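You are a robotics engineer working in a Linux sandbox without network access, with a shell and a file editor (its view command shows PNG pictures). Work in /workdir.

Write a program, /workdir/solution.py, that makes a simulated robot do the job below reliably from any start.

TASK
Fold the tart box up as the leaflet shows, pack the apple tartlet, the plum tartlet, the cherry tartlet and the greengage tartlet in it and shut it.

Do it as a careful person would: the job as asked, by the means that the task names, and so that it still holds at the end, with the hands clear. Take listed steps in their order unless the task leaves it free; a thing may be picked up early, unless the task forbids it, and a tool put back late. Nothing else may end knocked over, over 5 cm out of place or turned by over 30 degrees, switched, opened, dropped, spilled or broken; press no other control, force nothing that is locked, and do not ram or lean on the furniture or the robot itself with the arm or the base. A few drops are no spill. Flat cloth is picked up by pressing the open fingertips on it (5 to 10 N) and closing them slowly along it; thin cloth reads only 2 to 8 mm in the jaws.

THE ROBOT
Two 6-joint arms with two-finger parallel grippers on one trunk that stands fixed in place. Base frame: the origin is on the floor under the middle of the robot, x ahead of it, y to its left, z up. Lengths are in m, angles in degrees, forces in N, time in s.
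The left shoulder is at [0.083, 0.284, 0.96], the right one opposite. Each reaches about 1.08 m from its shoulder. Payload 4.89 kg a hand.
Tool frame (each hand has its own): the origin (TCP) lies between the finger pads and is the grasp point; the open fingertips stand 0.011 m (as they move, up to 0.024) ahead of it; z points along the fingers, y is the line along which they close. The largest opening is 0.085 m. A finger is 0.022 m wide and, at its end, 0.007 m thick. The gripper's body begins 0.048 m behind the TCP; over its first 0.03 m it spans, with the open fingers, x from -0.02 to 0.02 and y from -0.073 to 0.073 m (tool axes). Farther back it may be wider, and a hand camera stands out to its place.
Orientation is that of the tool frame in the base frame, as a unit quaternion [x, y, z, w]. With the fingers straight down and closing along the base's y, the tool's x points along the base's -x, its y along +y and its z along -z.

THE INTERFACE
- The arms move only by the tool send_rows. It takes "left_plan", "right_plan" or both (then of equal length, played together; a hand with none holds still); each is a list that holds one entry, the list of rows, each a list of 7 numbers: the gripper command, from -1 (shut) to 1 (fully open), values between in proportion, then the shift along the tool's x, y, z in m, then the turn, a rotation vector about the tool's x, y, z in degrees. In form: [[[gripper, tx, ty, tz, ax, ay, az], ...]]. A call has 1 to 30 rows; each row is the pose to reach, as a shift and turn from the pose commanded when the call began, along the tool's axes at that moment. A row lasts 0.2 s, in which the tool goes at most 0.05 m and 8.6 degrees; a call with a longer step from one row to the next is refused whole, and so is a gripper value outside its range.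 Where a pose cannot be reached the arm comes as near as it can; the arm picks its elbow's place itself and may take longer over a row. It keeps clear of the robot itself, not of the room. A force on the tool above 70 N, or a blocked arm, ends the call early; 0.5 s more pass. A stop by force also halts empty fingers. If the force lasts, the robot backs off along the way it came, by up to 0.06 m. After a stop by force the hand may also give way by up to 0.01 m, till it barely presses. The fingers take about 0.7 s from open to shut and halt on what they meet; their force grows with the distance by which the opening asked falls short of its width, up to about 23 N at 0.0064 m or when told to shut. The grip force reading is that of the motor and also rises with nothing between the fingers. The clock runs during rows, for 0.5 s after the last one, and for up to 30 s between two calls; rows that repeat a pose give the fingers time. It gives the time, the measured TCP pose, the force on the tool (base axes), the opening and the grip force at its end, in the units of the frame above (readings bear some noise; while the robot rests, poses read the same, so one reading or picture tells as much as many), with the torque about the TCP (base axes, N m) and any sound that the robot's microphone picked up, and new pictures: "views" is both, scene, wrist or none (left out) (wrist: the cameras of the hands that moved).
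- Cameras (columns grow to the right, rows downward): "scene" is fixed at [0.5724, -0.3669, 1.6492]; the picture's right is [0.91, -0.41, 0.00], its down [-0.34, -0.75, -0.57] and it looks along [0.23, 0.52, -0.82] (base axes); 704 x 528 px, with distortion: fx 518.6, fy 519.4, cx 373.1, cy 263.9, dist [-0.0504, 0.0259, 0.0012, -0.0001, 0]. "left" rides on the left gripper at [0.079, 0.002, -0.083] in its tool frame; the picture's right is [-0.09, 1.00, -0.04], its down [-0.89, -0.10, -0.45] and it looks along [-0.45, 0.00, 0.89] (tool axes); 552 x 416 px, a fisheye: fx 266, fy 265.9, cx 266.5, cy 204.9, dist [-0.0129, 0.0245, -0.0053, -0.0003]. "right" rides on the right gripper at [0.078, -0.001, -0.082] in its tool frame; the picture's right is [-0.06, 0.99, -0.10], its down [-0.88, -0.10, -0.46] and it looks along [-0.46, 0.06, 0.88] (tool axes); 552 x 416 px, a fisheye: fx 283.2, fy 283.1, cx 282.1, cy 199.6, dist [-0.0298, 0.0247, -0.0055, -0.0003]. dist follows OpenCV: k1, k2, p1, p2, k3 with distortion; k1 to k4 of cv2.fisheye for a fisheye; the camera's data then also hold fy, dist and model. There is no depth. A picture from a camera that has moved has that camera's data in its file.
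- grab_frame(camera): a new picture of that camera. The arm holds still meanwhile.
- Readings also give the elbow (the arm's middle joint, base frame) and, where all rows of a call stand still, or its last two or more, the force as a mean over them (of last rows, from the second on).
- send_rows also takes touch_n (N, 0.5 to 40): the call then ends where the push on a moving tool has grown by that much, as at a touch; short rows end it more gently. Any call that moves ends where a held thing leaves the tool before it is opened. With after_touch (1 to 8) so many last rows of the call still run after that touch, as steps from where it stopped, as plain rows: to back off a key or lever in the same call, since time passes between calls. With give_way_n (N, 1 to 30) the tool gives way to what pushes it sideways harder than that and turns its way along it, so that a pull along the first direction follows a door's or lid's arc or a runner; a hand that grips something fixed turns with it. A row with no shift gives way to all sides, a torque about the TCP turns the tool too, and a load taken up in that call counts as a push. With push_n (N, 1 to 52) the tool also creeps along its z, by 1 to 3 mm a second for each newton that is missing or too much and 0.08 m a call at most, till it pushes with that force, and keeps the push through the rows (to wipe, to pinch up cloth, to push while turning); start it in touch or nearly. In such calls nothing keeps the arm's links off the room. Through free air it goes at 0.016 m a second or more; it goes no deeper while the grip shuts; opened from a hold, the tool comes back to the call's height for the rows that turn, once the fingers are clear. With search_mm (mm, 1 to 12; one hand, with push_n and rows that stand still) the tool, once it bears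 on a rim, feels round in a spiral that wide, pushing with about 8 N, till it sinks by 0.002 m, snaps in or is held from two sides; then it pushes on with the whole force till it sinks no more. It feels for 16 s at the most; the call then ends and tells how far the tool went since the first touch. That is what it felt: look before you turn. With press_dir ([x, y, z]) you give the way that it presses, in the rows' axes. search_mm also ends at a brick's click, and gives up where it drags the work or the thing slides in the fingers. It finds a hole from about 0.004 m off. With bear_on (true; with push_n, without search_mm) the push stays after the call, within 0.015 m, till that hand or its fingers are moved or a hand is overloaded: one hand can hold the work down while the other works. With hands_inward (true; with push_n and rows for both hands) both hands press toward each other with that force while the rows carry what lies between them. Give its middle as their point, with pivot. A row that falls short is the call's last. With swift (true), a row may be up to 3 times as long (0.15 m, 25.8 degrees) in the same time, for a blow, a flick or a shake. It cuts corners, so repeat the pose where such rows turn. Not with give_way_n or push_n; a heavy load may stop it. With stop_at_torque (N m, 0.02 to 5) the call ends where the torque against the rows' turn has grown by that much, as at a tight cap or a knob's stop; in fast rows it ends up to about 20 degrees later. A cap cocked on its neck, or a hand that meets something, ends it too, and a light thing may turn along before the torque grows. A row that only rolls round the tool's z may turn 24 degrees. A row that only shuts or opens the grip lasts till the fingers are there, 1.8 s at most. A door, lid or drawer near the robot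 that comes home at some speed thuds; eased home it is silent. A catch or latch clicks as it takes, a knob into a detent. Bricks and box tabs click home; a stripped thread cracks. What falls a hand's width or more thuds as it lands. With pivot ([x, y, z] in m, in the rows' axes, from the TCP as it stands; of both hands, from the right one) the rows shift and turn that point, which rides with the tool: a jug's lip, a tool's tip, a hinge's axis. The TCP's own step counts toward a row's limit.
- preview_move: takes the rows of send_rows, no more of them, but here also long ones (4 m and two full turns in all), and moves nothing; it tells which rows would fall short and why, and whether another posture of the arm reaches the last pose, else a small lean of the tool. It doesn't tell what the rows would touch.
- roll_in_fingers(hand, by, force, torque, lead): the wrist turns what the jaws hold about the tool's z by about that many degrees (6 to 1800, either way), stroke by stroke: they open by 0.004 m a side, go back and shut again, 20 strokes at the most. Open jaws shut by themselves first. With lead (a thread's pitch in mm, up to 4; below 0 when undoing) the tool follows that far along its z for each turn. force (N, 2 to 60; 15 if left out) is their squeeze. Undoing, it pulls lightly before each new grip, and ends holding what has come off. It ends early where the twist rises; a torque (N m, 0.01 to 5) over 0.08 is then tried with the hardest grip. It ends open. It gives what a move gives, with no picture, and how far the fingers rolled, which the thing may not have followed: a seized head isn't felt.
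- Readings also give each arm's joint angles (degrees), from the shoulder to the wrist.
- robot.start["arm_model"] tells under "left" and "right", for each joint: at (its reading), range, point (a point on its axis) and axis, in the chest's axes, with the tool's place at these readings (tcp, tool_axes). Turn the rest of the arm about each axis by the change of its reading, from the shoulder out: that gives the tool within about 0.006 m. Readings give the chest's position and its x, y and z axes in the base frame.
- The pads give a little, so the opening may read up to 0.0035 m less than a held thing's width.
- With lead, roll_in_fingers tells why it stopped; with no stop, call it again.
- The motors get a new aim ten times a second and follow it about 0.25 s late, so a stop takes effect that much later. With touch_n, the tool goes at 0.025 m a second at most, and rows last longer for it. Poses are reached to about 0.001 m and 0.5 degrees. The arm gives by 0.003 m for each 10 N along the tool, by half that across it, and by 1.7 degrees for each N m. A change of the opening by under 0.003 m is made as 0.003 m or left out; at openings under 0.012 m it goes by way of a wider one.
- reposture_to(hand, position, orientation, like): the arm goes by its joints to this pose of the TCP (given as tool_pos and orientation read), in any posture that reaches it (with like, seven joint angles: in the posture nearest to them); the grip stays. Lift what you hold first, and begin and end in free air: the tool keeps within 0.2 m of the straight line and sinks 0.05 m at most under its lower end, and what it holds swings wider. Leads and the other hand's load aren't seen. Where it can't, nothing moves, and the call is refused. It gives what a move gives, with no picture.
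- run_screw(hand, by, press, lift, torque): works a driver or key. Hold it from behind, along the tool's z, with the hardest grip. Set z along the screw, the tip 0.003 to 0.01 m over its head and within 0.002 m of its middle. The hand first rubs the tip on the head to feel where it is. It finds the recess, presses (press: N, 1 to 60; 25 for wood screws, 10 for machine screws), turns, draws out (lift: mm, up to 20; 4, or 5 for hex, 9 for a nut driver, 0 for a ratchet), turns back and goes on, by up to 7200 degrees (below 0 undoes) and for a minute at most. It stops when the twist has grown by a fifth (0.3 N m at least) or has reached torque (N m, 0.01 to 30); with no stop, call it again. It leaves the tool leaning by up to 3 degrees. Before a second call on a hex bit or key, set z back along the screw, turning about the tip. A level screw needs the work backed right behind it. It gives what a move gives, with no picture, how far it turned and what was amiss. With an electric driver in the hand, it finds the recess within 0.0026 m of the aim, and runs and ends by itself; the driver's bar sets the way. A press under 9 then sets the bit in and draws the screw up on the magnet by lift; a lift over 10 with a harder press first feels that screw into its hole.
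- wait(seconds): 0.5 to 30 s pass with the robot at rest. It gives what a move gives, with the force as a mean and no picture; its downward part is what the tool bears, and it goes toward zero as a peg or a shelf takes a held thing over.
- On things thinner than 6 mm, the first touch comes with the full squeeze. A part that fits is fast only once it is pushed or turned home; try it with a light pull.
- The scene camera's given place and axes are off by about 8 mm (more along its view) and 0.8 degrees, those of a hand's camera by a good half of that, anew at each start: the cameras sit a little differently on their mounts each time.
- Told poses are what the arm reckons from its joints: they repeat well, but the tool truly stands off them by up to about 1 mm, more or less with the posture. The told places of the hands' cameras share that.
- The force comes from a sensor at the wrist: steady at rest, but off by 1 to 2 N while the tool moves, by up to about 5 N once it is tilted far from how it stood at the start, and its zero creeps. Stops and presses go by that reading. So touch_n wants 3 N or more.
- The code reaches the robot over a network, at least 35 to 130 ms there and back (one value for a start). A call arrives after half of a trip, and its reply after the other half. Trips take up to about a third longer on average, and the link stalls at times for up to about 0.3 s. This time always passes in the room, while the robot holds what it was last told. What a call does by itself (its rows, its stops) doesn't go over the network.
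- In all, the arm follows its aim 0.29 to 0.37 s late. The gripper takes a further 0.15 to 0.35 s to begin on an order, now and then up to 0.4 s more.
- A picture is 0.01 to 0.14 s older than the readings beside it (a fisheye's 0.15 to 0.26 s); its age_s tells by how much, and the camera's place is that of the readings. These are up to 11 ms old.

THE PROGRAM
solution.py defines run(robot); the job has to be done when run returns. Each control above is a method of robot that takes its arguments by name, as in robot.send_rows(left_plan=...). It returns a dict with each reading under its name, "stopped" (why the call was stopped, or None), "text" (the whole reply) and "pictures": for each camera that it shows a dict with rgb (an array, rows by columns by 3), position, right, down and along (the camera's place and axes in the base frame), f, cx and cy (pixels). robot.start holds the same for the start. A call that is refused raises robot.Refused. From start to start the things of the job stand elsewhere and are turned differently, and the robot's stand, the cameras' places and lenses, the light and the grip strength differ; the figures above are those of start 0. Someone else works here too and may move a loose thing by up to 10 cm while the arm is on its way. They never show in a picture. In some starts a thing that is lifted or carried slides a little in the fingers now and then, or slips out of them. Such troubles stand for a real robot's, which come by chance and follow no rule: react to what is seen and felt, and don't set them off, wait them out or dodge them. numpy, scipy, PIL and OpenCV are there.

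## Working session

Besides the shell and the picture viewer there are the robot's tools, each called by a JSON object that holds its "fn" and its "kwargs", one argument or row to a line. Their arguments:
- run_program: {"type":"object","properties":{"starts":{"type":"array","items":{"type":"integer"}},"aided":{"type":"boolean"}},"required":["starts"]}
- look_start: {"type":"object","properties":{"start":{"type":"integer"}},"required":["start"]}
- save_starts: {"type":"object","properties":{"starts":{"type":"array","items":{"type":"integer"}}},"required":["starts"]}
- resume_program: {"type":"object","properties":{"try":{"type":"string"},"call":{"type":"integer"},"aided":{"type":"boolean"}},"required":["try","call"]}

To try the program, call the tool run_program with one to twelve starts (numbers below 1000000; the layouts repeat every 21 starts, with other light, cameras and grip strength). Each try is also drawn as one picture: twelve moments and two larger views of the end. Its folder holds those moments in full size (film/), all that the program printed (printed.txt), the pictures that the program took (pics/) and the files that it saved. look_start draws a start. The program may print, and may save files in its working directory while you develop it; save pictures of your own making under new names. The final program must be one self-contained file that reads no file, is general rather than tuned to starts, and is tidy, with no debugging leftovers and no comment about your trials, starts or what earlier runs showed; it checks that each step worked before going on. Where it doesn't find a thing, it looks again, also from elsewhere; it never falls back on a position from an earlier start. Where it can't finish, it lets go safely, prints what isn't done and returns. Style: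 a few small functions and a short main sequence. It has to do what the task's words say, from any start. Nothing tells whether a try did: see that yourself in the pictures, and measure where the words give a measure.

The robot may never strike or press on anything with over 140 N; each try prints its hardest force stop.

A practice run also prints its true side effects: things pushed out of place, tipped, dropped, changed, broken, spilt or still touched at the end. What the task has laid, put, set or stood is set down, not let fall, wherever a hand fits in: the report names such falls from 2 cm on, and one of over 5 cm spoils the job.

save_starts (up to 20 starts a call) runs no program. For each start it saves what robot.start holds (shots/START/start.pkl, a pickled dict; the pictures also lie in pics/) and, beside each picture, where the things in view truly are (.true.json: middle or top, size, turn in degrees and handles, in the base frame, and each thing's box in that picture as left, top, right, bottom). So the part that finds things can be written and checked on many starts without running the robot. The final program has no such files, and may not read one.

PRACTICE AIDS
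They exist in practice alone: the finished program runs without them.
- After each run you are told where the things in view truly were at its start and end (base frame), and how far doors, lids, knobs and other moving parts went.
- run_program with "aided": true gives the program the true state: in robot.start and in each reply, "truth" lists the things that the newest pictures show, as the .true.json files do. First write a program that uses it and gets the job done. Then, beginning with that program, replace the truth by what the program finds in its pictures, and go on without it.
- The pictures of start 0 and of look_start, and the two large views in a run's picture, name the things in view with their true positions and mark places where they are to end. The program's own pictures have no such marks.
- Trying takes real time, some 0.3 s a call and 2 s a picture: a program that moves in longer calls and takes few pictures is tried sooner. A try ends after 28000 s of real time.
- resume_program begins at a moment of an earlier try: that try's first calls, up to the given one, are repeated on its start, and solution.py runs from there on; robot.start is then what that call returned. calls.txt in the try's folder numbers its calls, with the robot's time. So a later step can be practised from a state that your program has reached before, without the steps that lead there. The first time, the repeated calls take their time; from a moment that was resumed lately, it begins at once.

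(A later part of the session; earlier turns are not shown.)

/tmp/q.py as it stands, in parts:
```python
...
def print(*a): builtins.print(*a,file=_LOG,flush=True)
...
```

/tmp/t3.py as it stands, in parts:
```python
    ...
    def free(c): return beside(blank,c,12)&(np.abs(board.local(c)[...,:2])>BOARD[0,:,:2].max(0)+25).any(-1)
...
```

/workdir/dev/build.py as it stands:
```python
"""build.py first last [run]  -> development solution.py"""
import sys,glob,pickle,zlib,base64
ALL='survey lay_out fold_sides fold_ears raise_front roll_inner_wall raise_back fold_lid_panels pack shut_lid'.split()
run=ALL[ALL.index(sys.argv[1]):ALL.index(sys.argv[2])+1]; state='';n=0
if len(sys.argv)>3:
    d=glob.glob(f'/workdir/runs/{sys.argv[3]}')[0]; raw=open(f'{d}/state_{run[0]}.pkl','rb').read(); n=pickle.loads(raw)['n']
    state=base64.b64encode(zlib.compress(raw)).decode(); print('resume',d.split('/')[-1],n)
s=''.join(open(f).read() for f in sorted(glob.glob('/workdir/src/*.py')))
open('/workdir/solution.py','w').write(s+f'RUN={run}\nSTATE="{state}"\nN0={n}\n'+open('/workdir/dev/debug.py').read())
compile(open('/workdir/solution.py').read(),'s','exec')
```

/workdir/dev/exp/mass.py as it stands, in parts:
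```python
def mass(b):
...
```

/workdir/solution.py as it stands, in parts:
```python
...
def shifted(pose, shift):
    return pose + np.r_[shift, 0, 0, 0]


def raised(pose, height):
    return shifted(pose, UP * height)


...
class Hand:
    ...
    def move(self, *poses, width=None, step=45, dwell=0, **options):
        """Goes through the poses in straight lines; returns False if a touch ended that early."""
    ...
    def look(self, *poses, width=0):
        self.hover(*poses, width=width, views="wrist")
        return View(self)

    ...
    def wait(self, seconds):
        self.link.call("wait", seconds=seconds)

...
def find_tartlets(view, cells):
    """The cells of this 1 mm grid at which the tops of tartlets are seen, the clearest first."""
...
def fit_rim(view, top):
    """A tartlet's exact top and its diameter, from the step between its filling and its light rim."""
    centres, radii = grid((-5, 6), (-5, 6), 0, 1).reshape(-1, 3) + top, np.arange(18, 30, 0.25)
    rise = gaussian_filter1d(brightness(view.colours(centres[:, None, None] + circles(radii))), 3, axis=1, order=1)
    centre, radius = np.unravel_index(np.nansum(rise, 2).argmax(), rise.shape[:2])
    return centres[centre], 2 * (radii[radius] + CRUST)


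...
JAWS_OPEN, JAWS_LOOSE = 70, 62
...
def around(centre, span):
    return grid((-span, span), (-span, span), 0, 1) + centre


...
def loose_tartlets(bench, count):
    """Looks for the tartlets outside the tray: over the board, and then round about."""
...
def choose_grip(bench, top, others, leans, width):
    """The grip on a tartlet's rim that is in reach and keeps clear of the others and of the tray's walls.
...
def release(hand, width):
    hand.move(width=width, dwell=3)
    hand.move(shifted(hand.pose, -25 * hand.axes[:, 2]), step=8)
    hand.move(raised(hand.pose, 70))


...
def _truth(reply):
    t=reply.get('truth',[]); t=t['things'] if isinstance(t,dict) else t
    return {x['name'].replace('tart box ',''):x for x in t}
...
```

{"fn": "run_program", "kwargs": {
  "starts": [116,100,101,88,98,93,97],
  "aided": true
}}

```text
start 116: the program ran to its end; ended at 1312 s after 871 calls; force stops 0; side effects: apple tartlet broken; plum tartlet broken; cherry tartlet broken; greengage tartlet broken; picture: runs/102_start116/film.png
truly, at the start (base frame, m): tart box middle [0.791, 0.231, 0.734], turned 173.0 degrees; apple tartlet middle [0.946, -0.165, 0.755], turned -161.0 degrees; tart box inside top [0.791, 0.229, 0.736], turned 173.0 degrees; plum tartlet middle [1.063, -0.243, 0.755], turned 142.0 degrees; cherry tartlet middle [1.013, -0.141, 0.755], turned -121.0 degrees; greengage tartlet middle [1.0, -0.286, 0.755], turned 115.0 degrees; tart box right side middle [0.687, 0.243, 0.734], turned to -0.0 degrees (shut 90.0, open 0.0); tart box right back ear middle [0.674, 0.134, 0.734], turned to 0.0 degrees (shut 90.0, open 0.0); tart box right front ear middle [0.7, 0.352, 0.734], turned to -0.0 degrees (shut 90.0, open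 0.0); tart box back wall middle [0.778, 0.122, 0.734], turned to -0.0 degrees (shut 90.0, open 0.0); tart box right lid wing middle [0.672, 0.026, 0.734], turned to 0.0 degrees (shut 90.0, open 0.0); tart box front wall middle [0.804, 0.34, 0.734], turned to -0.0 degrees (shut 90.0, open 0.0); tart box lid middle [0.766, 0.018, 0.734], turned to 0.0 degrees (shut 90.0, open 0.0); tart box wall top middle [0.807, 0.368, 0.734], turned to -0.0 degrees (shut 90.0, open 0.0); tart box left side middle [0.895, 0.218, 0.734], turned to -0.0 degrees (shut 90.0, open 0.0); tart box inner wall middle [0.811, 0.397, 0.734], turned to 0.0 degrees (shut 90.0, open 0.0)
truly, at the end (base frame, m): tart box middle [0.791, 0.23, 0.734], turned 173.0 degrees; apple tartlet middle [0.967, -0.171, 0.755], turned -173.0 degrees; tart box inside top [0.791, 0.229, 0.736], turned 173.0 degrees; plum tartlet middle [1.074, -0.251, 0.755], turned 141.0 degrees; cherry tartlet middle [1.04, -0.147, 0.755], turned -127.0 degrees; greengage tartlet middle [1.01, -0.291, 0.755], turned 109.0 degrees; pastry board middle [1.01, -0.222, 0.739], turned -156.0 degrees; tart box left lid wing middle [0.859, 0.003, 0.734], turned to 0.0 degrees (shut 90.0, open 0.0); tart box lid flap middle [0.754, -0.081, 0.734], turned to 0.0 degrees (shut 90.0, open 0.0); tart box lid middle [0.766, 0.018, 0.734], turned to -0.0 degrees (shut 90.0, open 0.0); tart box left back ear middle [0.882, 0.11, 0.734], turned to 0.0 degrees (shut 90.0, open 0.0); tart box back wall middle [0.778, 0.121, 0.734], turned to 0.0 degrees (shut 90.0, open 0.0); tart box right lid wing middle [0.672, 0.026, 0.734], turned to 0.0 degrees (shut 90.0, open 0.0); leaflet middle [1.083, 0.196, 0.865], turned -83.0 degrees; tart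 box left side middle [0.895, 0.218, 0.734], turned to 0.0 degrees (shut 90.0, open 0.0); tart box right back ear middle [0.675, 0.134, 0.734], turned to 0.0 degrees (shut 90.0, open 0.0)
truly, parts that move: tart box right side turns from 90 (shut) to 0 (open) degrees: -0 at the start, -0 to -0 on the way, 0 at the end; tart box right back ear turns from 90 (shut) to 0 (open) degrees: 0 at the start, 0 to 0 on the way, 0 at the end; tart box right front ear turns from 90 (shut) to 0 (open) degrees: -0 at the start, -0 to -0 on the way, 0 at the end; tart box back wall turns from 90 (shut) to 0 (open) degrees: -0 at the start, -0 to -0 on the way, 0 at the end; tart box right lid wing turns from 90 (shut) to 0 (open) degrees: 0 at the start, 0 to 0 on the way, 0 at the end; tart box front wall turns from 90 (shut) to 0 (open) degrees: -0 at the start, -0 to -0 on the way, 0 at the end; tart box lid turns from 90 (shut) to 0 (open) degrees: 0 at the start, 0 to 0 on the way, -0 at the end; tart box wall top turns from 90 (shut) to 0 (open) degrees: -0 at the start, -0 to -0 on the way, -0 at the end

start 100: the program ran to its end; ended at 1654 s after 1112 calls; force stops 0; side effects: apple tartlet broken; picture: runs/102_start100/film.png
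truly, at the start (base frame, m): tart box middle [0.772, 0.359, 0.739], turned 46.0 degrees; apple tartlet middle [0.942, -0.089, 0.759], turned 175.0 degrees; tart box inside top [0.771, 0.36, 0.741], turned 46.0 degrees; plum tartlet middle [1.015, -0.03, 0.759], turned 84.0 degrees; cherry tartlet middle [0.952, 0.048, 0.759], turned 83.0 degrees; greengage tartlet middle [0.892, -0.023, 0.759], turned 96.0 degrees; tart box left back ear middle [0.621, 0.359, 0.739], turned to 0.0 degrees (shut 90.0, open 0.0); tart box left side middle [0.699, 0.283, 0.739], turned to 0.0 degrees (shut 90.0, open 0.0); tart box back wall middle [0.693, 0.435, 0.739], turned to -0.0 degrees (shut 90.0, open 0.0); tart box left lid wing middle [0.55, 0.442, 0.739], turned to 0.0 degrees (shut 90.0, open 0.0); tart box lid middle [0.617, 0.507, 0.739], turned to -0.0 degrees (shut 90.0, open 0.0); tart box right back ear middle [0.766, 0.51, 0.739], turned to 0.0 degrees (shut 90.0, open 0.0); tart box left front ear middle [0.779, 0.207, 0.739], turned to -0.0 degrees (shut 90.0, open 0.0); tart box right side middle [0.844, 0.434, 0.739], turned to -0.0 degrees (shut 90.0, open 0.0); tart box front wall middle [0.851, 0.283, 0.739], turned to -0.0 degrees (shut 90.0, open 0.0); tart box right lid wing middle [0.68, 0.578, 0.739], turned to 0.0 degrees (shut 90.0, open 0.0)
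truly, at the end (base frame, m): tart box middle [0.772, 0.359, 0.739], turned 46.0 degrees; apple tartlet middle [0.956, -0.085, 0.759], turned 178.0 degrees; tart box inside top [0.771, 0.36, 0.741], turned 46.0 degrees; plum tartlet middle [1.036, -0.01, 0.759], turned 85.0 degrees; cherry tartlet middle [0.961, 0.064, 0.759], turned 87.0 degrees; greengage tartlet middle [0.888, -0.019, 0.759], turned 91.0 degrees; pastry board middle [0.961, -0.006, 0.744], turned 43.0 degrees; tart box inner wall middle [0.892, 0.243, 0.739], turned to -0.0 degrees (shut 90.0, open 0.0); tart box left front ear middle [0.779, 0.207, 0.739], turned to 0.0 degrees (shut 90.0, open 0.0); tart box lid flap middle [0.546, 0.577, 0.739], turned to 0.0 degrees (shut 90.0, open 0.0); tart box wall top middle [0.872, 0.263, 0.739], turned to -0.0 degrees (shut 90.0, open 0.0); tart box left lid wing middle [0.55, 0.442, 0.739], turned to -0.0 degrees (shut 90.0, open 0.0); tart box lid middle [0.618, 0.507, 0.739], turned to -0.0 degrees (shut 90.0, open 0.0); tart box front wall middle [0.851, 0.283, 0.739], turned to 0.0 degrees (shut 90.0, open 0.0); tart box right lid wing middle [0.681, 0.578, 0.739], turned to 0.0 degrees (shut 90.0, open 0.0); tart box left back ear middle [0.621, 0.359, 0.739], turned to 0.0 degrees (shut 90.0, open 0.0)
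truly, parts that move: tart box left back ear turns from 90 (shut) to 0 (open) degrees: 0 at the start, 0 to 0 on the way, 0 at the end; tart box left side turns from 90 (shut) to 0 (open) degrees: 0 at the start, 0 to 0 on the way, 0 at the end; tart box back wall turns from 90 (shut) to 0 (open) degrees: -0 at the start, -0 to -0 on the way, -0 at the end; tart box left lid wing turns from 90 (shut) to 0 (open) degrees: 0 at the start, 0 to 0 on the way, -0 at the end; tart box lid turns from 90 (shut) to 0 (open) degrees: -0 at the start, -0 to -0 on the way, -0 at the end; tart box right back ear turns from 90 (shut) to 0 (open) degrees: 0 at the start, 0 to 0 on the way, 0 at the end; tart box left front ear turns from 90 (shut) to 0 (open) degrees: -0 at the start, -0 to -0 on the way, 0 at the end; tart box right side turns from 90 (shut) to 0 (open) degrees: -0 at the start, -0 to -0 on the way, 0 at the end

start 101: the program ran to its end; ended at 336 s after 206 calls; force stops 0; side effects: cherry tartlet broken; picture: runs/102_start101/film.png
truly, at the start (base frame, m): tart box middle [0.697, 0.223, 0.737], turned -8.0 degrees; apple tartlet middle [0.815, -0.226, 0.759], turned 31.0 degrees; tart box inside top [0.698, 0.225, 0.738], turned -8.0 degrees; plum tartlet middle [0.898, -0.132, 0.759], turned 92.0 degrees; cherry tartlet middle [0.825, -0.062, 0.759], turned 115.0 degrees; greengage tartlet middle [0.745, -0.176, 0.759], turned 64.0 degrees; tart box back wall middle [0.713, 0.332, 0.737], turned to -0.0 degrees (shut 90.0, open 0.0); tart box right side middle [0.801, 0.209, 0.737], turned to -0.0 degrees (shut 90.0, open 0.0); tart box left side middle [0.594, 0.238, 0.737], turned to -0.0 degrees (shut 90.0, open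 0.0); tart box right back ear middle [0.816, 0.317, 0.737], turned to 0.0 degrees (shut 90.0, open 0.0); tart box left back ear middle [0.609, 0.346, 0.737], turned to 0.0 degrees (shut 90.0, open 0.0); tart box front wall middle [0.682, 0.115, 0.737], turned to -0.0 degrees (shut 90.0, open 0.0); tart box wall top middle [0.678, 0.086, 0.737], turned to -0.0 degrees (shut 90.0, open 0.0); tart box right front ear middle [0.785, 0.1, 0.737], turned to -0.0 degrees (shut 90.0, open 0.0); tart box left front ear middle [0.578, 0.129, 0.737], turned to -0.0 degrees (shut 90.0, open 0.0); tart box lid middle [0.727, 0.436, 0.737], turned to 0.0 degrees (shut 90.0, open 0.0)
truly, at the end (base frame, m): tart box middle [0.697, 0.223, 0.737], turned -8.0 degrees; apple tartlet middle [0.814, -0.238, 0.759], turned 31.0 degrees; tart box inside top [0.698, 0.225, 0.738], turned -8.0 degrees; plum tartlet middle [0.897, -0.143, 0.759], turned 90.0 degrees; cherry tartlet middle [0.821, -0.075, 0.759], turned 111.0 degrees; greengage tartlet middle [0.743, -0.19, 0.759], turned 63.0 degrees; pastry board middle [0.81, -0.182, 0.742], turned 134.0 degrees; tart box inner wall middle [0.674, 0.058, 0.737], turned to 0.0 degrees (shut 90.0, open 0.0); tart box right front ear middle [0.785, 0.1, 0.737], turned to -0.0 degrees (shut 90.0, open 0.0); tart box wall top middle [0.678, 0.086, 0.737], turned to 0.0 degrees (shut 90.0, open 0.0); tart box front wall middle [0.682, 0.115, 0.737], turned to -0.0 degrees (shut 90.0, open 0.0); tart box left lid wing middle [0.634, 0.452, 0.737], turned to 0.0 degrees (shut 90.0, open 0.0); tart box left front ear middle [0.578, 0.129, 0.737], turned to -0.0 degrees (shut 90.0, open 0.0); tart box right side middle [0.801, 0.209, 0.737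], turned to 0.0 degrees (shut 90.0, open 0.0); tart box left back ear middle [0.609, 0.346, 0.737], turned to 0.0 degrees (shut 90.0, open 0.0)
truly, parts that move: tart box back wall turns from 90 (shut) to 0 (open) degrees: -0 at the start, -0 to -0 on the way, 0 at the end; tart box right side turns from 90 (shut) to 0 (open) degrees: -0 at the start, -0 to -0 on the way, 0 at the end; tart box left side turns from 90 (shut) to 0 (open) degrees: -0 at the start, -0 to -0 on the way, 0 at the end; tart box right back ear turns from 90 (shut) to 0 (open) degrees: 0 at the start, 0 to 0 on the way, 0 at the end; tart box left back ear turns from 90 (shut) to 0 (open) degrees: 0 at the start, 0 to 0 on the way, 0 at the end; tart box front wall turns from 90 (shut) to 0 (open) degrees: -0 at the start, -0 to -0 on the way, -0 at the end; tart box wall top turns from 90 (shut) to 0 (open) degrees: -0 at the start, -0 to -0 on the way, 0 at the end; tart box right front ear turns from 90 (shut) to 0 (open) degrees: -0 at the start, -0 to -0 on the way, -0 at the end

start 88: the program ran to its end; ended at 799 s after 559 calls; force stops 0; side effects: apple tartlet broken; plum tartlet broken; cherry tartlet broken; greengage tartlet broken; picture: runs/102_start88/film.png
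truly, at the start (base frame, m): tart box middle [0.811, 0.059, 0.734], turned -12.0 degrees; apple tartlet middle [0.901, -0.302, 0.754], turned -109.0 degrees; tart box inside top [0.812, 0.061, 0.736], turned -12.0 degrees; plum tartlet middle [0.857, -0.192, 0.754], turned -71.0 degrees; cherry tartlet middle [0.774, -0.299, 0.754], turned 151.0 degrees; greengage tartlet middle [0.766, -0.233, 0.754], turned -67.0 degrees; tart box left side middle [0.709, 0.081, 0.734], turned to -0.0 degrees (shut 90.0, open 0.0); pastry board middle [0.835, -0.253, 0.738], turned 97.0 degrees; tart box left front ear middle [0.686, -0.026, 0.734], turned to -0.0 degrees (shut 90.0, open 0.0); tart box left back ear middle [0.732, 0.188, 0.734], turned to 0.0 degrees (shut 90.0, open 0.0); tart box inner wall middle [0.776, -0.104, 0.734], turned to 0.0 degrees (shut 90.0, open 0.0); tart box wall top middle [0.782, -0.076, 0.734], turned to -0.0 degrees (shut 90.0, open 0.0); tart box left lid wing middle [0.766, 0.292, 0.734], turned to 0.0 degrees (shut 90.0, open 0.0); tart box front wall middle [0.788, -0.048, 0.734], turned to -0.0 degrees (shut 90.0, open 0.0); tart box back wall middle [0.835, 0.166, 0.734], turned to -0.0 degrees (shut 90.0, open 0.0)
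truly, at the end (base frame, m): tart box middle [0.812, 0.059, 0.734], turned -12.0 degrees; apple tartlet middle [0.895, -0.309, 0.754], turned -107.0 degrees; tart box inside top [0.812, 0.061, 0.736], turned -12.0 degrees; plum tartlet middle [0.851, -0.23, 0.754], turned -80.0 degrees; cherry tartlet middle [0.762, -0.313, 0.754], turned 144.0 degrees; greengage tartlet middle [0.751, -0.255, 0.754], turned -64.0 degrees; pastry board middle [0.839, -0.259, 0.738], turned 94.0 degrees; tart box right front ear middle [0.89, -0.071, 0.734], turned to 0.0 degrees (shut 90.0, open 0.0); tart box inner wall middle [0.776, -0.104, 0.734], turned to -0.0 degrees (shut 90.0, open 0.0); tart box wall top middle [0.782, -0.077, 0.734], turned to -0.0 degrees (shut 90.0, open 0.0); tart box front wall middle [0.788, -0.048, 0.734], turned to 0.0 degrees (shut 90.0, open 0.0); tart box right side middle [0.914, 0.037, 0.734], turned to 0.0 degrees (shut 90.0, open 0.0); tart box left front ear middle [0.686, -0.026, 0.734], turned to 0.0 degrees (shut 90.0, open 0.0); tart box left side middle [0.709, 0.081, 0.734], turned to 0.0 degrees (shut 90.0, open 0.0); leaflet middle [1.131, 0.081, 0.865], turned -86.0 degrees
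truly, parts that move: tart box left side turns from 90 (shut) to 0 (open) degrees: -0 at the start, -0 to -0 on the way, 0 at the end; tart box left front ear turns from 90 (shut) to 0 (open) degrees: -0 at the start, -0 to -0 on the way, 0 at the end; tart box left back ear turns from 90 (shut) to 0 (open) degrees: 0 at the start, 0 to 0 on the way, 0 at the end; tart box inner wall turns from 90 (shut) to 0 (open) degrees: 0 at the start, 0 to 0 on the way, -0 at the end; tart box wall top turns from 90 (shut) to 0 (open) degrees: -0 at the start, -0 to -0 on the way, -0 at the end; tart box left lid wing turns from 90 (shut) to 0 (open) degrees: 0 at the start, 0 to 0 on the way, 0 at the end; tart box front wall turns from 90 (shut) to 0 (open) degrees: -0 at the start, -0 to -0 on the way, 0 at the end; tart box back wall turns from 90 (shut) to 0 (open) degrees: -0 at the start, -0 to -0 on the way, -0 at the end

start 98: the program ran to its end; ended at 1557 s after 1099 calls; force stops 0; side effects: none; picture: runs/102_start98/film.png
truly, at the start (base frame, m): tart box middle [0.768, 0.201, 0.734], turned -34.0 degrees; apple tartlet middle [0.653, -0.445, 0.755], turned -121.0 degrees; tart box inside top [0.769, 0.203, 0.736], turned -34.0 degrees; plum tartlet middle [0.707, -0.376, 0.755], turned -127.0 degrees; cherry tartlet middle [0.777, -0.382, 0.755], turned -75.0 degrees; greengage tartlet middle [0.772, -0.489, 0.755], turned -157.0 degrees; tart box inner wall middle [0.674, 0.064, 0.734], turned to 0.0 degrees (shut 90.0, open 0.0); tart box wall top middle [0.69, 0.087, 0.734], turned to -0.0 degrees (shut 90.0, open 0.0); tart box front wall middle [0.706, 0.111, 0.734], turned to -0.0 degrees (shut 90.0, open 0.0); tart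 box left front ear middle [0.62, 0.17, 0.734], turned to -0.0 degrees (shut 90.0, open 0.0); tart box right front ear middle [0.792, 0.052, 0.734], turned to -0.0 degrees (shut 90.0, open 0.0); tart box left side middle [0.682, 0.261, 0.734], turned to -0.0 degrees (shut 90.0, open 0.0); tart box right side middle [0.855, 0.142, 0.734], turned to -0.0 degrees (shut 90.0, open 0.0); tart box back wall middle [0.83, 0.292, 0.734], turned to -0.0 degrees (shut 90.0, open 0.0); tart box left back ear middle [0.744, 0.351, 0.734], turned to 0.0 degrees (shut 90.0, open 0.0); tart box right back ear middle [0.916, 0.233, 0.734], turned to 0.0 degrees (shut 90.0, open 0.0)
truly, at the end (base frame, m): tart box middle [0.768, 0.202, 0.735], turned -34.0 degrees; apple tartlet middle [0.646, -0.446, 0.755], turned -122.0 degrees; tart box inside top [0.769, 0.203, 0.736], turned -34.0 degrees; plum tartlet middle [0.7, -0.377, 0.755], turned -131.0 degrees; cherry tartlet middle [0.776, -0.382, 0.755], turned -75.0 degrees; greengage tartlet middle [0.767, -0.491, 0.755], turned -159.0 degrees; pastry board middle [0.736, -0.417, 0.739], turned -107.0 degrees
truly, parts that move: tart box inner wall turns from 90 (shut) to 0 (open) degrees: 0 at the start, 0 to 0 on the way, -0 at the end; tart box wall top turns from 90 (shut) to 0 (open) degrees: -0 at the start, -0 to -0 on the way, -0 at the end; tart box front wall turns from 90 (shut) to 0 (open) degrees: -0 at the start, -0 to -0 on the way, 0 at the end; tart box left front ear turns from 90 (shut) to 0 (open) degrees: -0 at the start, -0 to -0 on the way, 0 at the end; tart box right front ear turns from 90 (shut) to 0 (open) degrees: -0 at the start, -0 to -0 on the way, 0 at the end; tart box left side turns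 from 90 (shut) to 0 (open) degrees: -0 at the start, -0 to -0 on the way, 0 at the end; tart box right side turns from 90 (shut) to 0 (open) degrees: -0 at the start, -0 to -0 on the way, 0 at the end; tart box back wall turns from 90 (shut) to 0 (open) degrees: -0 at the start, -0 to -0 on the way, 0 at the end

start 93: the program ran to its end; ended at 1712 s after 1153 calls; force stops 0; side effects: greengage tartlet broken; picture: runs/102_start93/film.png
truly, at the start (base frame, m): tart box middle [0.763, 0.236, 0.732], turned -26.0 degrees; apple tartlet middle [0.897, -0.068, 0.753], turned 58.0 degrees; tart box inside top [0.764, 0.237, 0.734], turned -26.0 degrees; plum tartlet middle [0.822, -0.16, 0.753], turned 54.0 degrees; cherry tartlet middle [0.864, -0.229, 0.753], turned -172.0 degrees; greengage tartlet middle [0.938, -0.139, 0.753], turned -103.0 degrees; tart box left front ear middle [0.621, 0.182, 0.732], turned to -0.0 degrees (shut 90.0, open 0.0); tart box left side middle [0.669, 0.281, 0.732], turned to -0.0 degrees (shut 90.0, open 0.0); tart box front wall middle [0.716, 0.137, 0.732], turned to -0.0 degrees (shut 90.0, open 0.0); tart box wall top middle [0.703, 0.111, 0.732], turned to -0.0 degrees (shut 90.0, open 0.0); tart box inner wall middle [0.691, 0.085, 0.732], turned to 0.0 degrees (shut 90.0, open 0.0); tart box left back ear middle [0.716, 0.379, 0.732], turned to 0.0 degrees (shut 90.0, open 0.0); tart box right front ear middle [0.81, 0.091, 0.732], turned to -0.0 degrees (shut 90.0, open 0.0); tart box back wall middle [0.811, 0.335, 0.732], turned to -0.0 degrees (shut 90.0, open 0.0); tart box right side middle [0.858, 0.19, 0.732], turned to -0.0 degrees (shut 90.0, open 0.0)
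truly, at the end (base frame, m): tart box middle [0.763, 0.236, 0.732], turned -26.0 degrees; apple tartlet middle [0.881, -0.066, 0.753], turned 54.0 degrees; tart box inside top [0.764, 0.237, 0.734], turned -26.0 degrees; plum tartlet middle [0.802, -0.155, 0.753], turned 48.0 degrees; cherry tartlet middle [0.82, -0.257, 0.741], turned -179.0 degrees; greengage tartlet middle [0.921, -0.138, 0.753], turned -97.0 degrees; pastry board middle [0.882, -0.127, 0.737], turned -45.0 degrees; tart box right front ear middle [0.81, 0.091, 0.732], turned to 0.0 degrees (shut 90.0, open 0.0); tart box inner wall middle [0.691, 0.085, 0.732], turned to -0.0 degrees (shut 90.0, open 0.0); tart box wall top middle [0.703, 0.111, 0.732], turned to -0.0 degrees (shut 90.0, open 0.0); tart box right side middle [0.858, 0.19, 0.732], turned to 0.0 degrees (shut 90.0, open 0.0); tart box front wall middle [0.716, 0.137, 0.732], turned to 0.0 degrees (shut 90.0, open 0.0); tart box left front ear middle [0.621, 0.182, 0.732], turned to 0.0 degrees (shut 90.0, open 0.0); tart box right back ear middle [0.905, 0.289, 0.732], turned to 0.0 degrees (shut 90.0, open 0.0); tart box left side middle [0.669, 0.281, 0.732], turned to 0.0 degrees (shut 90.0, open 0.0); tart box back wall middle [0.811, 0.335, 0.732], turned to -0.0 degrees (shut 90.0, open 0.0)
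truly, parts that move: tart box left front ear turns from 90 (shut) to 0 (open) degrees: -0 at the start, -0 to -0 on the way, 0 at the end; tart box left side turns from 90 (shut) to 0 (open) degrees: -0 at the start, -0 to -0 on the way, 0 at the end; tart box front wall turns from 90 (shut) to 0 (open) degrees: -0 at the start, -0 to -0 on the way, 0 at the end; tart box wall top turns from 90 (shut) to 0 (open) degrees: -0 at the start, -0 to -0 on the way, -0 at the end; tart box inner wall turns from 90 (shut) to 0 (open) degrees: 0 at the start, 0 to 0 on the way, -0 at the end; tart box left back ear turns from 90 (shut) to 0 (open) degrees: 0 at the start, 0 to 0 on the way, 0 at the end; tart box right front ear turns from 90 (shut) to 0 (open) degrees: -0 at the start, -0 to -0 on the way, 0 at the end; tart box back wall turns from 90 (shut) to 0 (open) degrees: -0 at the start, -0 to -0 on the way, -0 at the end

start 97: the program ran to its end; ended at 1595 s after 1103 calls; force stops 0; side effects: none; picture: runs/102_start97/film.png
truly, at the start (base frame, m): tart box middle [0.809, 0.498, 0.74], turned -176.0 degrees; apple tartlet middle [0.815, -0.041, 0.76], turned 76.0 degrees; tart box inside top [0.809, 0.497, 0.741], turned -176.0 degrees; plum tartlet middle [0.925, -0.091, 0.76], turned 19.0 degrees; cherry tartlet middle [0.875, 0.004, 0.76], turned -30.0 degrees; greengage tartlet middle [0.963, -0.029, 0.76], turned 10.0 degrees; tart box right lid wing middle [0.73, 0.275, 0.74], turned to 0.0 degrees (shut 90.0, open 0.0); tart box right back ear middle [0.712, 0.382, 0.74], turned to 0.0 degrees (shut 90.0, open 0.0); tart box right side middle [0.705, 0.491, 0.74], turned to -0.0 degrees (shut 90.0, open 0.0);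 tart box lid middle [0.824, 0.285, 0.74], turned to 0.0 degrees (shut 90.0, open 0.0); tart box back wall middle [0.817, 0.389, 0.74], turned to -0.0 degrees (shut 90.0, open 0.0); tart box lid flap middle [0.831, 0.185, 0.74], turned to 0.0 degrees (shut 90.0, open 0.0); tart box left lid wing middle [0.918, 0.288, 0.74], turned to 0.0 degrees (shut 90.0, open 0.0); tart box right front ear middle [0.697, 0.601, 0.74], turned to -0.0 degrees (shut 90.0, open 0.0)
truly, at the end (base frame, m): tart box middle [0.809, 0.498, 0.74], turned -176.0 degrees; apple tartlet middle [0.816, -0.037, 0.76], turned 73.0 degrees; tart box inside top [0.809, 0.497, 0.741], turned -176.0 degrees; plum tartlet middle [0.911, -0.082, 0.76], turned 14.0 degrees; cherry tartlet middle [0.868, 0.019, 0.76], turned -29.0 degrees; greengage tartlet middle [0.961, -0.013, 0.76], turned 0.0 degrees; pastry board middle [0.902, -0.02, 0.744], turned 61.0 degrees; tart box lid flap middle [0.831, 0.185, 0.74], turned to 0.0 degrees (shut 90.0, open 0.0); tart box lid middle [0.824, 0.285, 0.74], turned to -0.0 degrees (shut 90.0, open 0.0); tart box right lid wing middle [0.73, 0.275, 0.74], turned to 0.0 degrees (shut 90.0, open 0.0); tart box left lid wing middle [0.918, 0.288, 0.74], turned to 0.0 degrees (shut 90.0, open 0.0); tart box right front ear middle [0.697, 0.601, 0.74], turned to -0.0 degrees (shut 90.0, open 0.0); tart box right side middle [0.705, 0.491, 0.74], turned to 0.0 degrees (shut 90.0, open 0.0); tart box back wall middle [0.817, 0.389, 0.74], turned to 0.0 degrees (shut 90.0, open 0.0)
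truly, parts that move: tart box right lid wing turns from 90 (shut) to 0 (open) degrees: 0 at the start, 0 to 0 on the way, 0 at the end; tart box right back ear turns from 90 (shut) to 0 (open) degrees: 0 at the start, 0 to 0 on the way, 0 at the end; tart box right side turns from 90 (shut) to 0 (open) degrees: -0 at the start, -0 to -0 on the way, 0 at the end; tart box lid turns from 90 (shut) to 0 (open) degrees: 0 at the start, 0 to 0 on the way, -0 at the end; tart box back wall turns from 90 (shut) to 0 (open) degrees: -0 at the start, -0 to -0 on the way, 0 at the end; tart box lid flap turns from 90 (shut) to 0 (open) degrees: 0 at the start, 0 to 0 on the way, 0 at the end; tart box left lid wing turns from 90 (shut) to 0 (open) degrees: 0 at the start, 0 to 0 on the way, 0 at the end; tart box right front ear turns from 90 (shut) to 0 (open) degrees: -0 at the start, -0 to -0 on the way, -0 at the end
```

```bash
cd /workdir && cat > dev/exp/ana.py <<'EOF'
import numpy as np,glob,sys
A=[]
for f in sorted(glob.glob(f'/workdir/runs/{sys.argv[1]}*/mass.txt')):
    a=np.loadtxt(f); s=int(f.split('start')[1].split('/')[0])
    # k lean D dent travel depth w a_open a_f a_stop c_open c_f c_stop
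    print(s,len(a),'events',int(a[:,12].sum()),'dents',[int(a[a[:,0]==k,3].max()) for k in np.unique(a[:,0])],'lean',[int(a[a[:,0]==k,1].max()) for k in np.unique(a[:,0])],'ev',[int(a[a[:,0]==k,12].sum()) for k in np.unique(a[:,0])],'force',a[a[:,3]==0,11].mean().round(2),'over',(a[:,10]-a[:,6]).mean().round(2))
    A.append(np.c_[a,np.full(len(a),s)])
A=np.vstack(A)
for t in np.unique(A[:,4]):
    a=A[A[:,4]==t]; o=a[:,10]-a[:,6]
    print('travel',t,len(a),'event %.2f'%a[:,12].mean(),'over<-.6 %.2f'%(o<-.6).mean(),'lowforce %.2f'%(a[:,11]<.45).mean(),'mean over %.2f'%o.mean())
for d in np.arange(2,7,.5):
    a=A[(A[:,5]>=d)&(A[:,5]<d+.5)]
    if len(a): print('depth',d,len(a),'event %.2f'%a[:,12].mean(),'force %.2f'%a[:,11].mean())
EOF
python dev/exp/ana.py 102; cat runs/102_start101/mass.txt | head -40
```

```text
100 192 events 18 dents [2, 2, 2, 4] lean [36, 24, 12, 12] ev [6, 3, 4, 5] force 2.01 over -0.3
101 32 events 3 dents [4] lean [12] ev [3] force 1.15 over -0.05
116 142 events 16 dents [4, 4, 4, 4] lean [24, 28, 12, 12] ev [4, 3, 3, 6] force 1.54 over -0.09
88 86 events 10 dents [4, 4, 4, 2] lean [12, 12, 12, 12] ev [3, 3, 2, 2] force 0.92 over -0.09
93 192 events 39 dents [4, 0, 4, 2] lean [12, 12, 12, 12] ev [12, 4, 13, 10] force 1.0 over 0.71
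97 192 events 31 dents [0, 0, 0, 0] lean [12, 12, 18, 12] ev [6, 11, 9, 5] force 1.79 over 0.71
98 192 events 31 dents [0, 0, 0, 0] lean [12, 12, 12, 12] ev [12, 7, 8, 4] force 2.73 over 1.23
travel 3.0 132 event 0.21 over<-.6 0.15 lowforce 0.09 mean over 0.59
travel 5.0 91 event 0.20 over<-.6 0.19 lowforce 0.03 mean over 0.35
travel 6.0 86 event 0.17 over<-.6 0.17 lowforce 0.08 mean over 0.22
travel 7.0 84 event 0.18 over<-.6 0.15 lowforce 0.06 mean over 0.39
travel 8.0 72 event 0.11 over<-.6 0.17 lowforce 0.08 mean over 0.42
travel 9.0 87 event 0.11 over<-.6 0.20 lowforce 0.03 mean over 0.29
travel 10.0 77 event 0.13 over<-.6 0.06 lowforce 0.09 mean over 0.78
travel 11.0 74 event 0.08 over<-.6 0.15 lowforce 0.05 mean over 0.29
travel 13.0 83 event 0.16 over<-.6 0.17 lowforce 0.11 mean over 0.43
travel 15.0 93 event 0.13 over<-.6 0.16 lowforce 0.05 mean over 0.51
travel 18.0 78 event 0.08 over<-.6 0.19 lowforce 0.05 mean over 0.28
travel 22.0 71 event 0.10 over<-.6 0.21 lowforce 0.04 mean over 0.34
depth 3.5 209 event 0.11 force 1.32
depth 4.0 225 event 0.15 force 1.66
depth 4.5 192 event 0.12 force 1.73
depth 5.0 203 event 0.16 force 2.07
depth 5.5 198 event 0.17 force 2.39
depth 6.0 1 event 0.00 force 2.20
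0 12 51.5 0 3 3.79 47.71 50.8 0.0 0.0 48.0 0.5 0.0
0 12 51.5 0 5 5.7 45.8 50.8 0.0 0.0 46.4 1.83 0.0
0 12 51.5 0 11 5.82 45.68 57.2 0.1 0.0 44.8 2.5 0.0
0 12 51.5 0 3 4.33 47.17 50.4 0.0 0.0 47.6 0.93 0.0
0 12 51.5 0 8 4.75 46.75 55.2 0.1 0.0 45.6 2.1 0.0
0 12 51.5 0 8 3.62 47.88 55.6 0.1 0.0 48.0 0.53 0.0
0 12 51.5 0 15 4.2 47.3 62.8 0.1 0.0 46.0 2.33 0.0
0 12 51.5 0 22 4.03 47.47 69.6 0.0 0.0 48.0 0.7 0.0
0 12 51.5 0 3 5.3 46.2 49.6 0.6 0.0 46.0 1.37 0.0
0 12 51.5 0 5 4.41 47.09 52.0 0.2 0.0 47.2 0.93 0.0
0 12 51.5 0 13 5.3 46.2 59.2 0.1 0.0 46.4 0.77 0.0
0 12 51.5 0 11 5.54 45.96 57.2 0.1 0.0 46.4 1.63 0.0
0 12 51.5 0 7 4.46 47.04 54.4 0.1 0.0 47.6 1.53 1.0
0 12 51.5 0 22 4.32 47.18 69.6 0.1 0.0 46.0 0.9 0.0
0 12 51.5 0 10 3.78 47.72 57.6 0.0 0.0 48.0 0.5 0.0
0 12 51.5 0 18 4.18 47.32 66.0 0.0 0.0 46.4 0.93 0.0
0 12 51.5 0 10 4.68 46.82 57.2 0.1 0.0 47.2 0.53 0.0
0 12 51.5 0 5 5.06 46.44 51.2 0.2 0.0 46.4 0.97 0.0
0 12 51.5 0 5 4.72 46.78 52.4 0.0 0.0 45.2 1.17 0.0
0 12 51.5 0 18 4.89 46.61 65.2 0.0 0.0 45.2 1.3 0.0
0 12 51.5 0 10 5.15 46.35 56.0 0.0 0.0 46.4 0.9 0.0
0 12 51.5 0 6 4.84 46.66 53.2 0.0 0.0 46.4 1.2 0.0
0 12 51.5 0 8 4.16 47.34 55.6 0.0 0.0 47.6 0.33 0.0
0 12 51.5 2 6 4.78 44.72 50.4 0.0 0.0 44.8 2.03 0.0
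0 12 51.5 2 11 5.48 44.02 54.8 0.1 0.0 44.4 2.17 0.0
0 12 51.5 2 13 4.34 45.16 58.0 0.1 0.0 45.6 1.57 0.0
0 12 51.5 2 15 5.73 43.77 59.2 0.0 0.0 44.8 0.33 1.0
0 12 51.5 4 18 5.46 42.04 59.6 0.0 0.0 42.0 1.4 0.0
0 12 51.5 4 7 4.74 42.76 50.0 0.0 0.0 43.2 0.97 0.0
0 12 51.5 4 13 5.71 41.79 54.8 0.1 0.0 42.4 1.13 0.0
0 12 51.5 4 5 5.79 41.71 47.2 0.1 0.0 41.6 0.73 1.0
0 12 51.5 4 15 4.04 43.46 58.4 0.0 0.0 43.6 0.4 0.0
```

```bash
cd /workdir && python - <<'EOF'
import numpy as np,glob,cv2
W=np.full((5*190,1500,3),255,np.uint8)
for r,s in enumerate((116,88,101,100,93)):
    a=np.loadtxt(f'runs/102_start{s}/mass.txt')
    kk={116:.38,88:.3,101:.3,100:.5,93:.33}[s]
    for i,x in enumerate(a):
        k=int(x[0]); j=i-np.argmax(a[:,0]==k)
        d0=x[10]+x[11]/kk-x[2]
        p=(int(30+k*370+j*7.4),int(r*190+40-d0*14))
        cv2.circle(W,p,3,(0,0,255) if x[12] else (0,0,0),-1)
        cv2.circle(W,(p[0],int(r*190+40-(x[10]-x[2])*14)),1,(255,120,0),-1)
        if x[12]: cv2.putText(W,f"{x[4]:.0f}",(p[0]-6,r*190+185),0,.4,(0,0,255))
    for y in (0,4,8): cv2.line(W,(0,r*190+40+y*14),(1500,r*190+40+y*14),(200,200,200))
    cv2.putText(W,str(s),(0,r*190+20),0,.5,(0,0,0))
cv2.imwrite('/tmp/a.png',W)
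EOF
```

```text
(no output)
```

View /tmp/a.png

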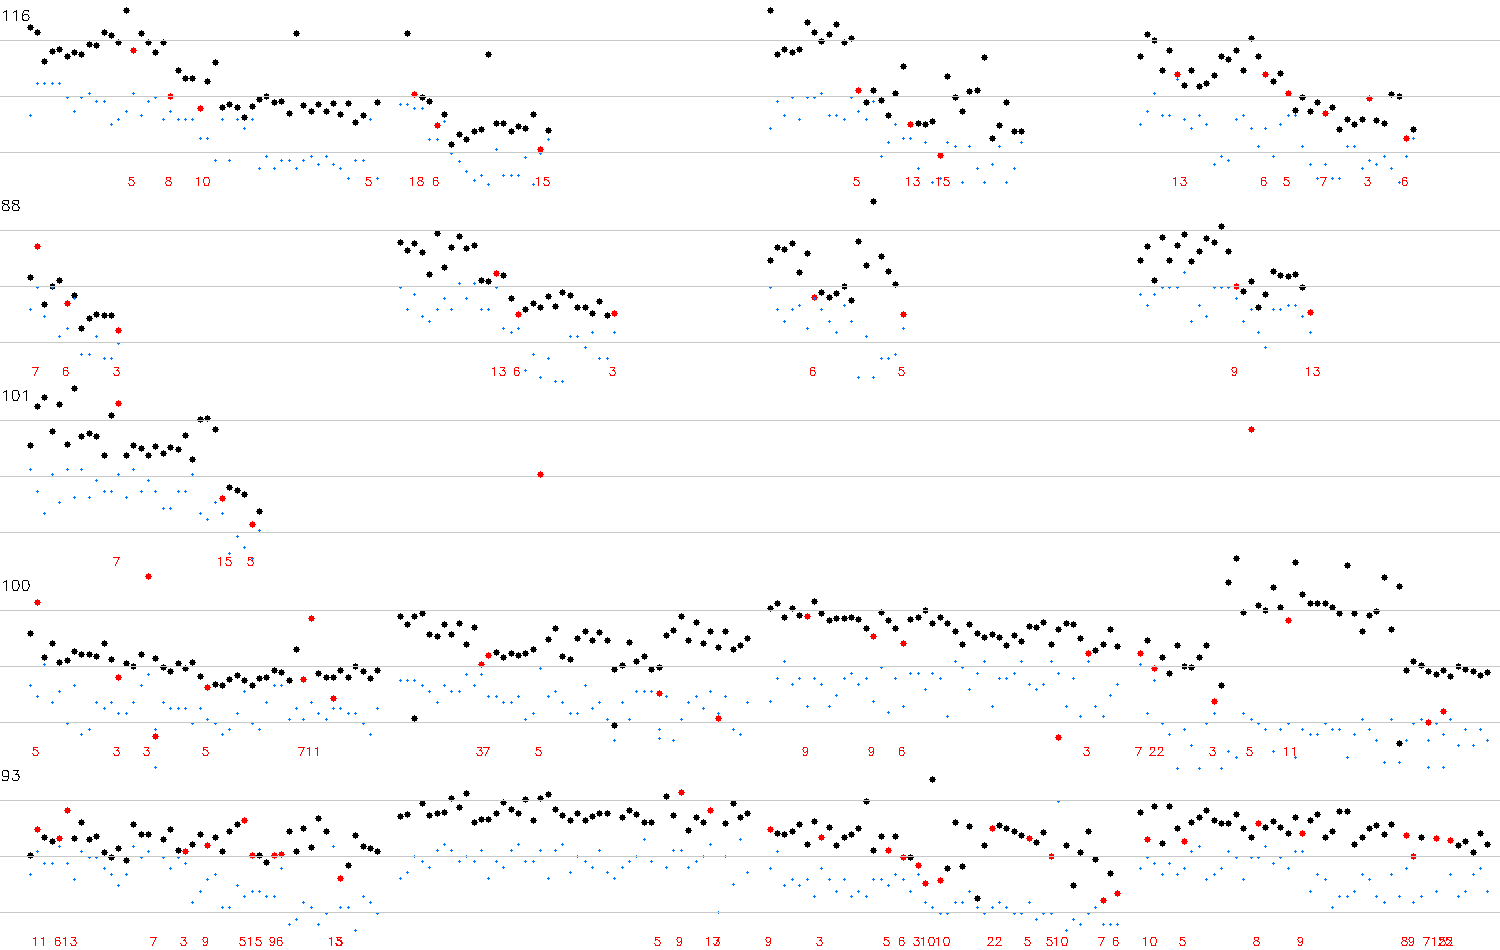

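```bash
cd /workdir && python - <<'EOF'
import numpy as np,glob
np.set_printoptions(precision=2,suppress=True,linewidth=200)
A=np.vstack([np.c_[(a:=np.loadtxt(f)),np.full(len(a),int(f.split('start')[1].split('/')[0]))] for f in glob.glob('runs/102*/mass.txt')])
a=A[A[:,4]==3]
for lo,hi in((0,.15),(.15,.45),(.45,.85),(.85,9)):
    b=a[(a[:,8]>=lo)&(a[:,8]<hi)]; print('pre',lo,len(b),b[:,12].mean().round(2),(b[:,10]-b[:,6]).mean().round(2))
print('events in shallow pre-step',[(round(d,1),len(b:=a[(a[:,5]-3>=d)&(a[:,5]-3<d+.5)]),int(b[:,9].sum())) for d in np.arange(.5,3,.5)])
for s in np.unique(A[:,13]):
    b=A[A[:,13]==s]; free=(b[b[:,4]>7,7]-b[b[:,4]>7,6]-b[b[:,4]>7,4])
    o=b[:,10]-b[:,6]-free.mean()
    print(s,'free',free.mean().round(2),free.std().round(2),'hist',np.histogram(o,np.arange(-4,2.1,.5))[0],'ev',np.histogram(o[b[:,12]>0],np.arange(-4,2.1,.5))[0])
EOF
grep -h "grip \[" runs/102_start100/log.txt | tail -4
```

```text
pre 0 43 0.28 0.69
pre 0.15 29 0.24 0.58
pre 0.45 27 0.19 0.6
pre 0.85 33 0.12 0.48
events in shallow pre-step [(np.float64(0.5), 28, 3), (np.float64(1.0), 32, 3), (np.float64(1.5), 22, 0), (np.float64(2.0), 28, 2), (np.float64(2.5), 22, 0)]
88.0 free 0.22 0.29 hist [ 0  0  0  2  4 10  7 32 28  2  1  0] ev [0 0 0 0 0 0 0 1 7 1 1 0]
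93.0 free 0.21 0.36 hist [ 0  0  0  0  0  2  3 29 98 45  7  1] ev [ 0  0  0  0  0  0  0  3 14 10  4  1]
97.0 free 0.21 0.31 hist [ 0  0  0  3  4 15  3 18 90 34 13  3] ev [0 0 0 1 0 0 0 0 5 8 5 3]
98.0 free 0.19 0.35 hist [ 0  0  0  0  4  1  3  5 27 75 51 16] ev [ 0  0  0  0  0  0  0  0  4 10  4  3]
100.0 free 0.25 0.36 hist [ 0  0  1  2 17 48 32 30 55  5  1  0] ev [0 0 0 0 0 6 1 3 5 1 1 0]
101.0 free 0.15 0.33 hist [ 0  0  0  0  2  5  0 10 14  1  0  0] ev [0 0 0 0 0 0 0 1 1 1 0 0]
116.0 free 0.13 0.38 hist [ 0  0  0  0  6 13 24 38 51  9  0  0] ev [0 0 0 0 0 0 1 4 6 4 0 0]
#83 1239s grip [943.8 -90.4 756.9  72.   -3.7 -11.4] [ 23.5 198.   24.8 121.5]
#89 1346s grip [942.5 -89.6 756.9 327.  -10.1   6.5] [ 34.6 198.   20.8  91.7]
#96 1450s grip [945.6 -85.4 756.9 333.  -10.7   5.4] [ 26.7 198.   20.9  79.6]
#102 1550s grip [951.2 -83.6 756.9  51.   -7.6  -9.3] [ 20.9 198.   41.4  77.2]
```

```bash
cd /workdir && cat > dev/exp/mass.py <<'EOF'

def mass(b):
    h=b.right; rng=np.random.default_rng(int(abs(h.tcp[0])*1000+b.box.origin[0]*1000)%100000)
    b.left.move(raised(b.left.pose,150),b.left.aside)
    R=h.link.robot; out=open('mass.txt','w')
    loose_tartlets(b,1)
    tops=[np.array(t['centre'])*1000+[0,0,10] for n,t in _truth(b.link.reply).items() if 'tartlet' in n]
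    def G(w,n,waits):
        r=R.send_rows(right_plan=[[[w/42.5-1,0,0,0,0,0,0]]*n])
        fs=[r["right_gripper_force"]]+[R.wait(seconds=0.5)["right_gripper_force"] for _ in range(waits)]
        h.width=w
        return r['right_opening']*1000,np.mean(fs),int(bool(r['stopped']))
    for k,top in enumerate(tops):
        others=[t for t in tops if t is not top]; dent=0; D=None
        grip=choose_grip(b,top,others,range(12,47,2),JAWS_OPEN)
        for block in range(5):
            view=h.look(raised(grip,80),raised(grip,36),width=JAWS_OPEN)
            seen=find_tartlets(view,around(top,50))
            if not seen or np.linalg.norm(seen[0]-top)>25: break
            middle,d=fit_rim(view,seen[0]); D=D or d
            grip=shifted(grip,middle-top); top=middle
            h.move(raised(grip,20),step=10); h.move(grip,step=2.5,touch_n=4)
            for i in range(10):
                travel=rng.choice([14,18,22,26,30]); depth=rng.uniform(3,5); w=D-dent-depth
                a=G(w+travel,2,0); c=G(w,5,2); e=(0,0,-1)
                if c[1]>0.35 and rng.random()<.5: e=G(w-3,5,1)
                print(k,round(np.linalg.norm(grip[4:])),D,dent,travel,round(depth,2),round(w,2),*np.round(a,2),*np.round(c,2),*np.round(e,2),file=out,flush=True)
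                if c[1]<0.3 and (depth>3.7 or c[2]): dent+=2
                if dent>6: break
            release(h,JAWS_OPEN)
            if dent>6: break
EOF
python dev/build.py survey survey && sed -i "s/^RUN=.*/RUN=['survey','mass']/" solution.py && cat dev/exp/mass.py >> solution.py
```

```text
(no output)
```

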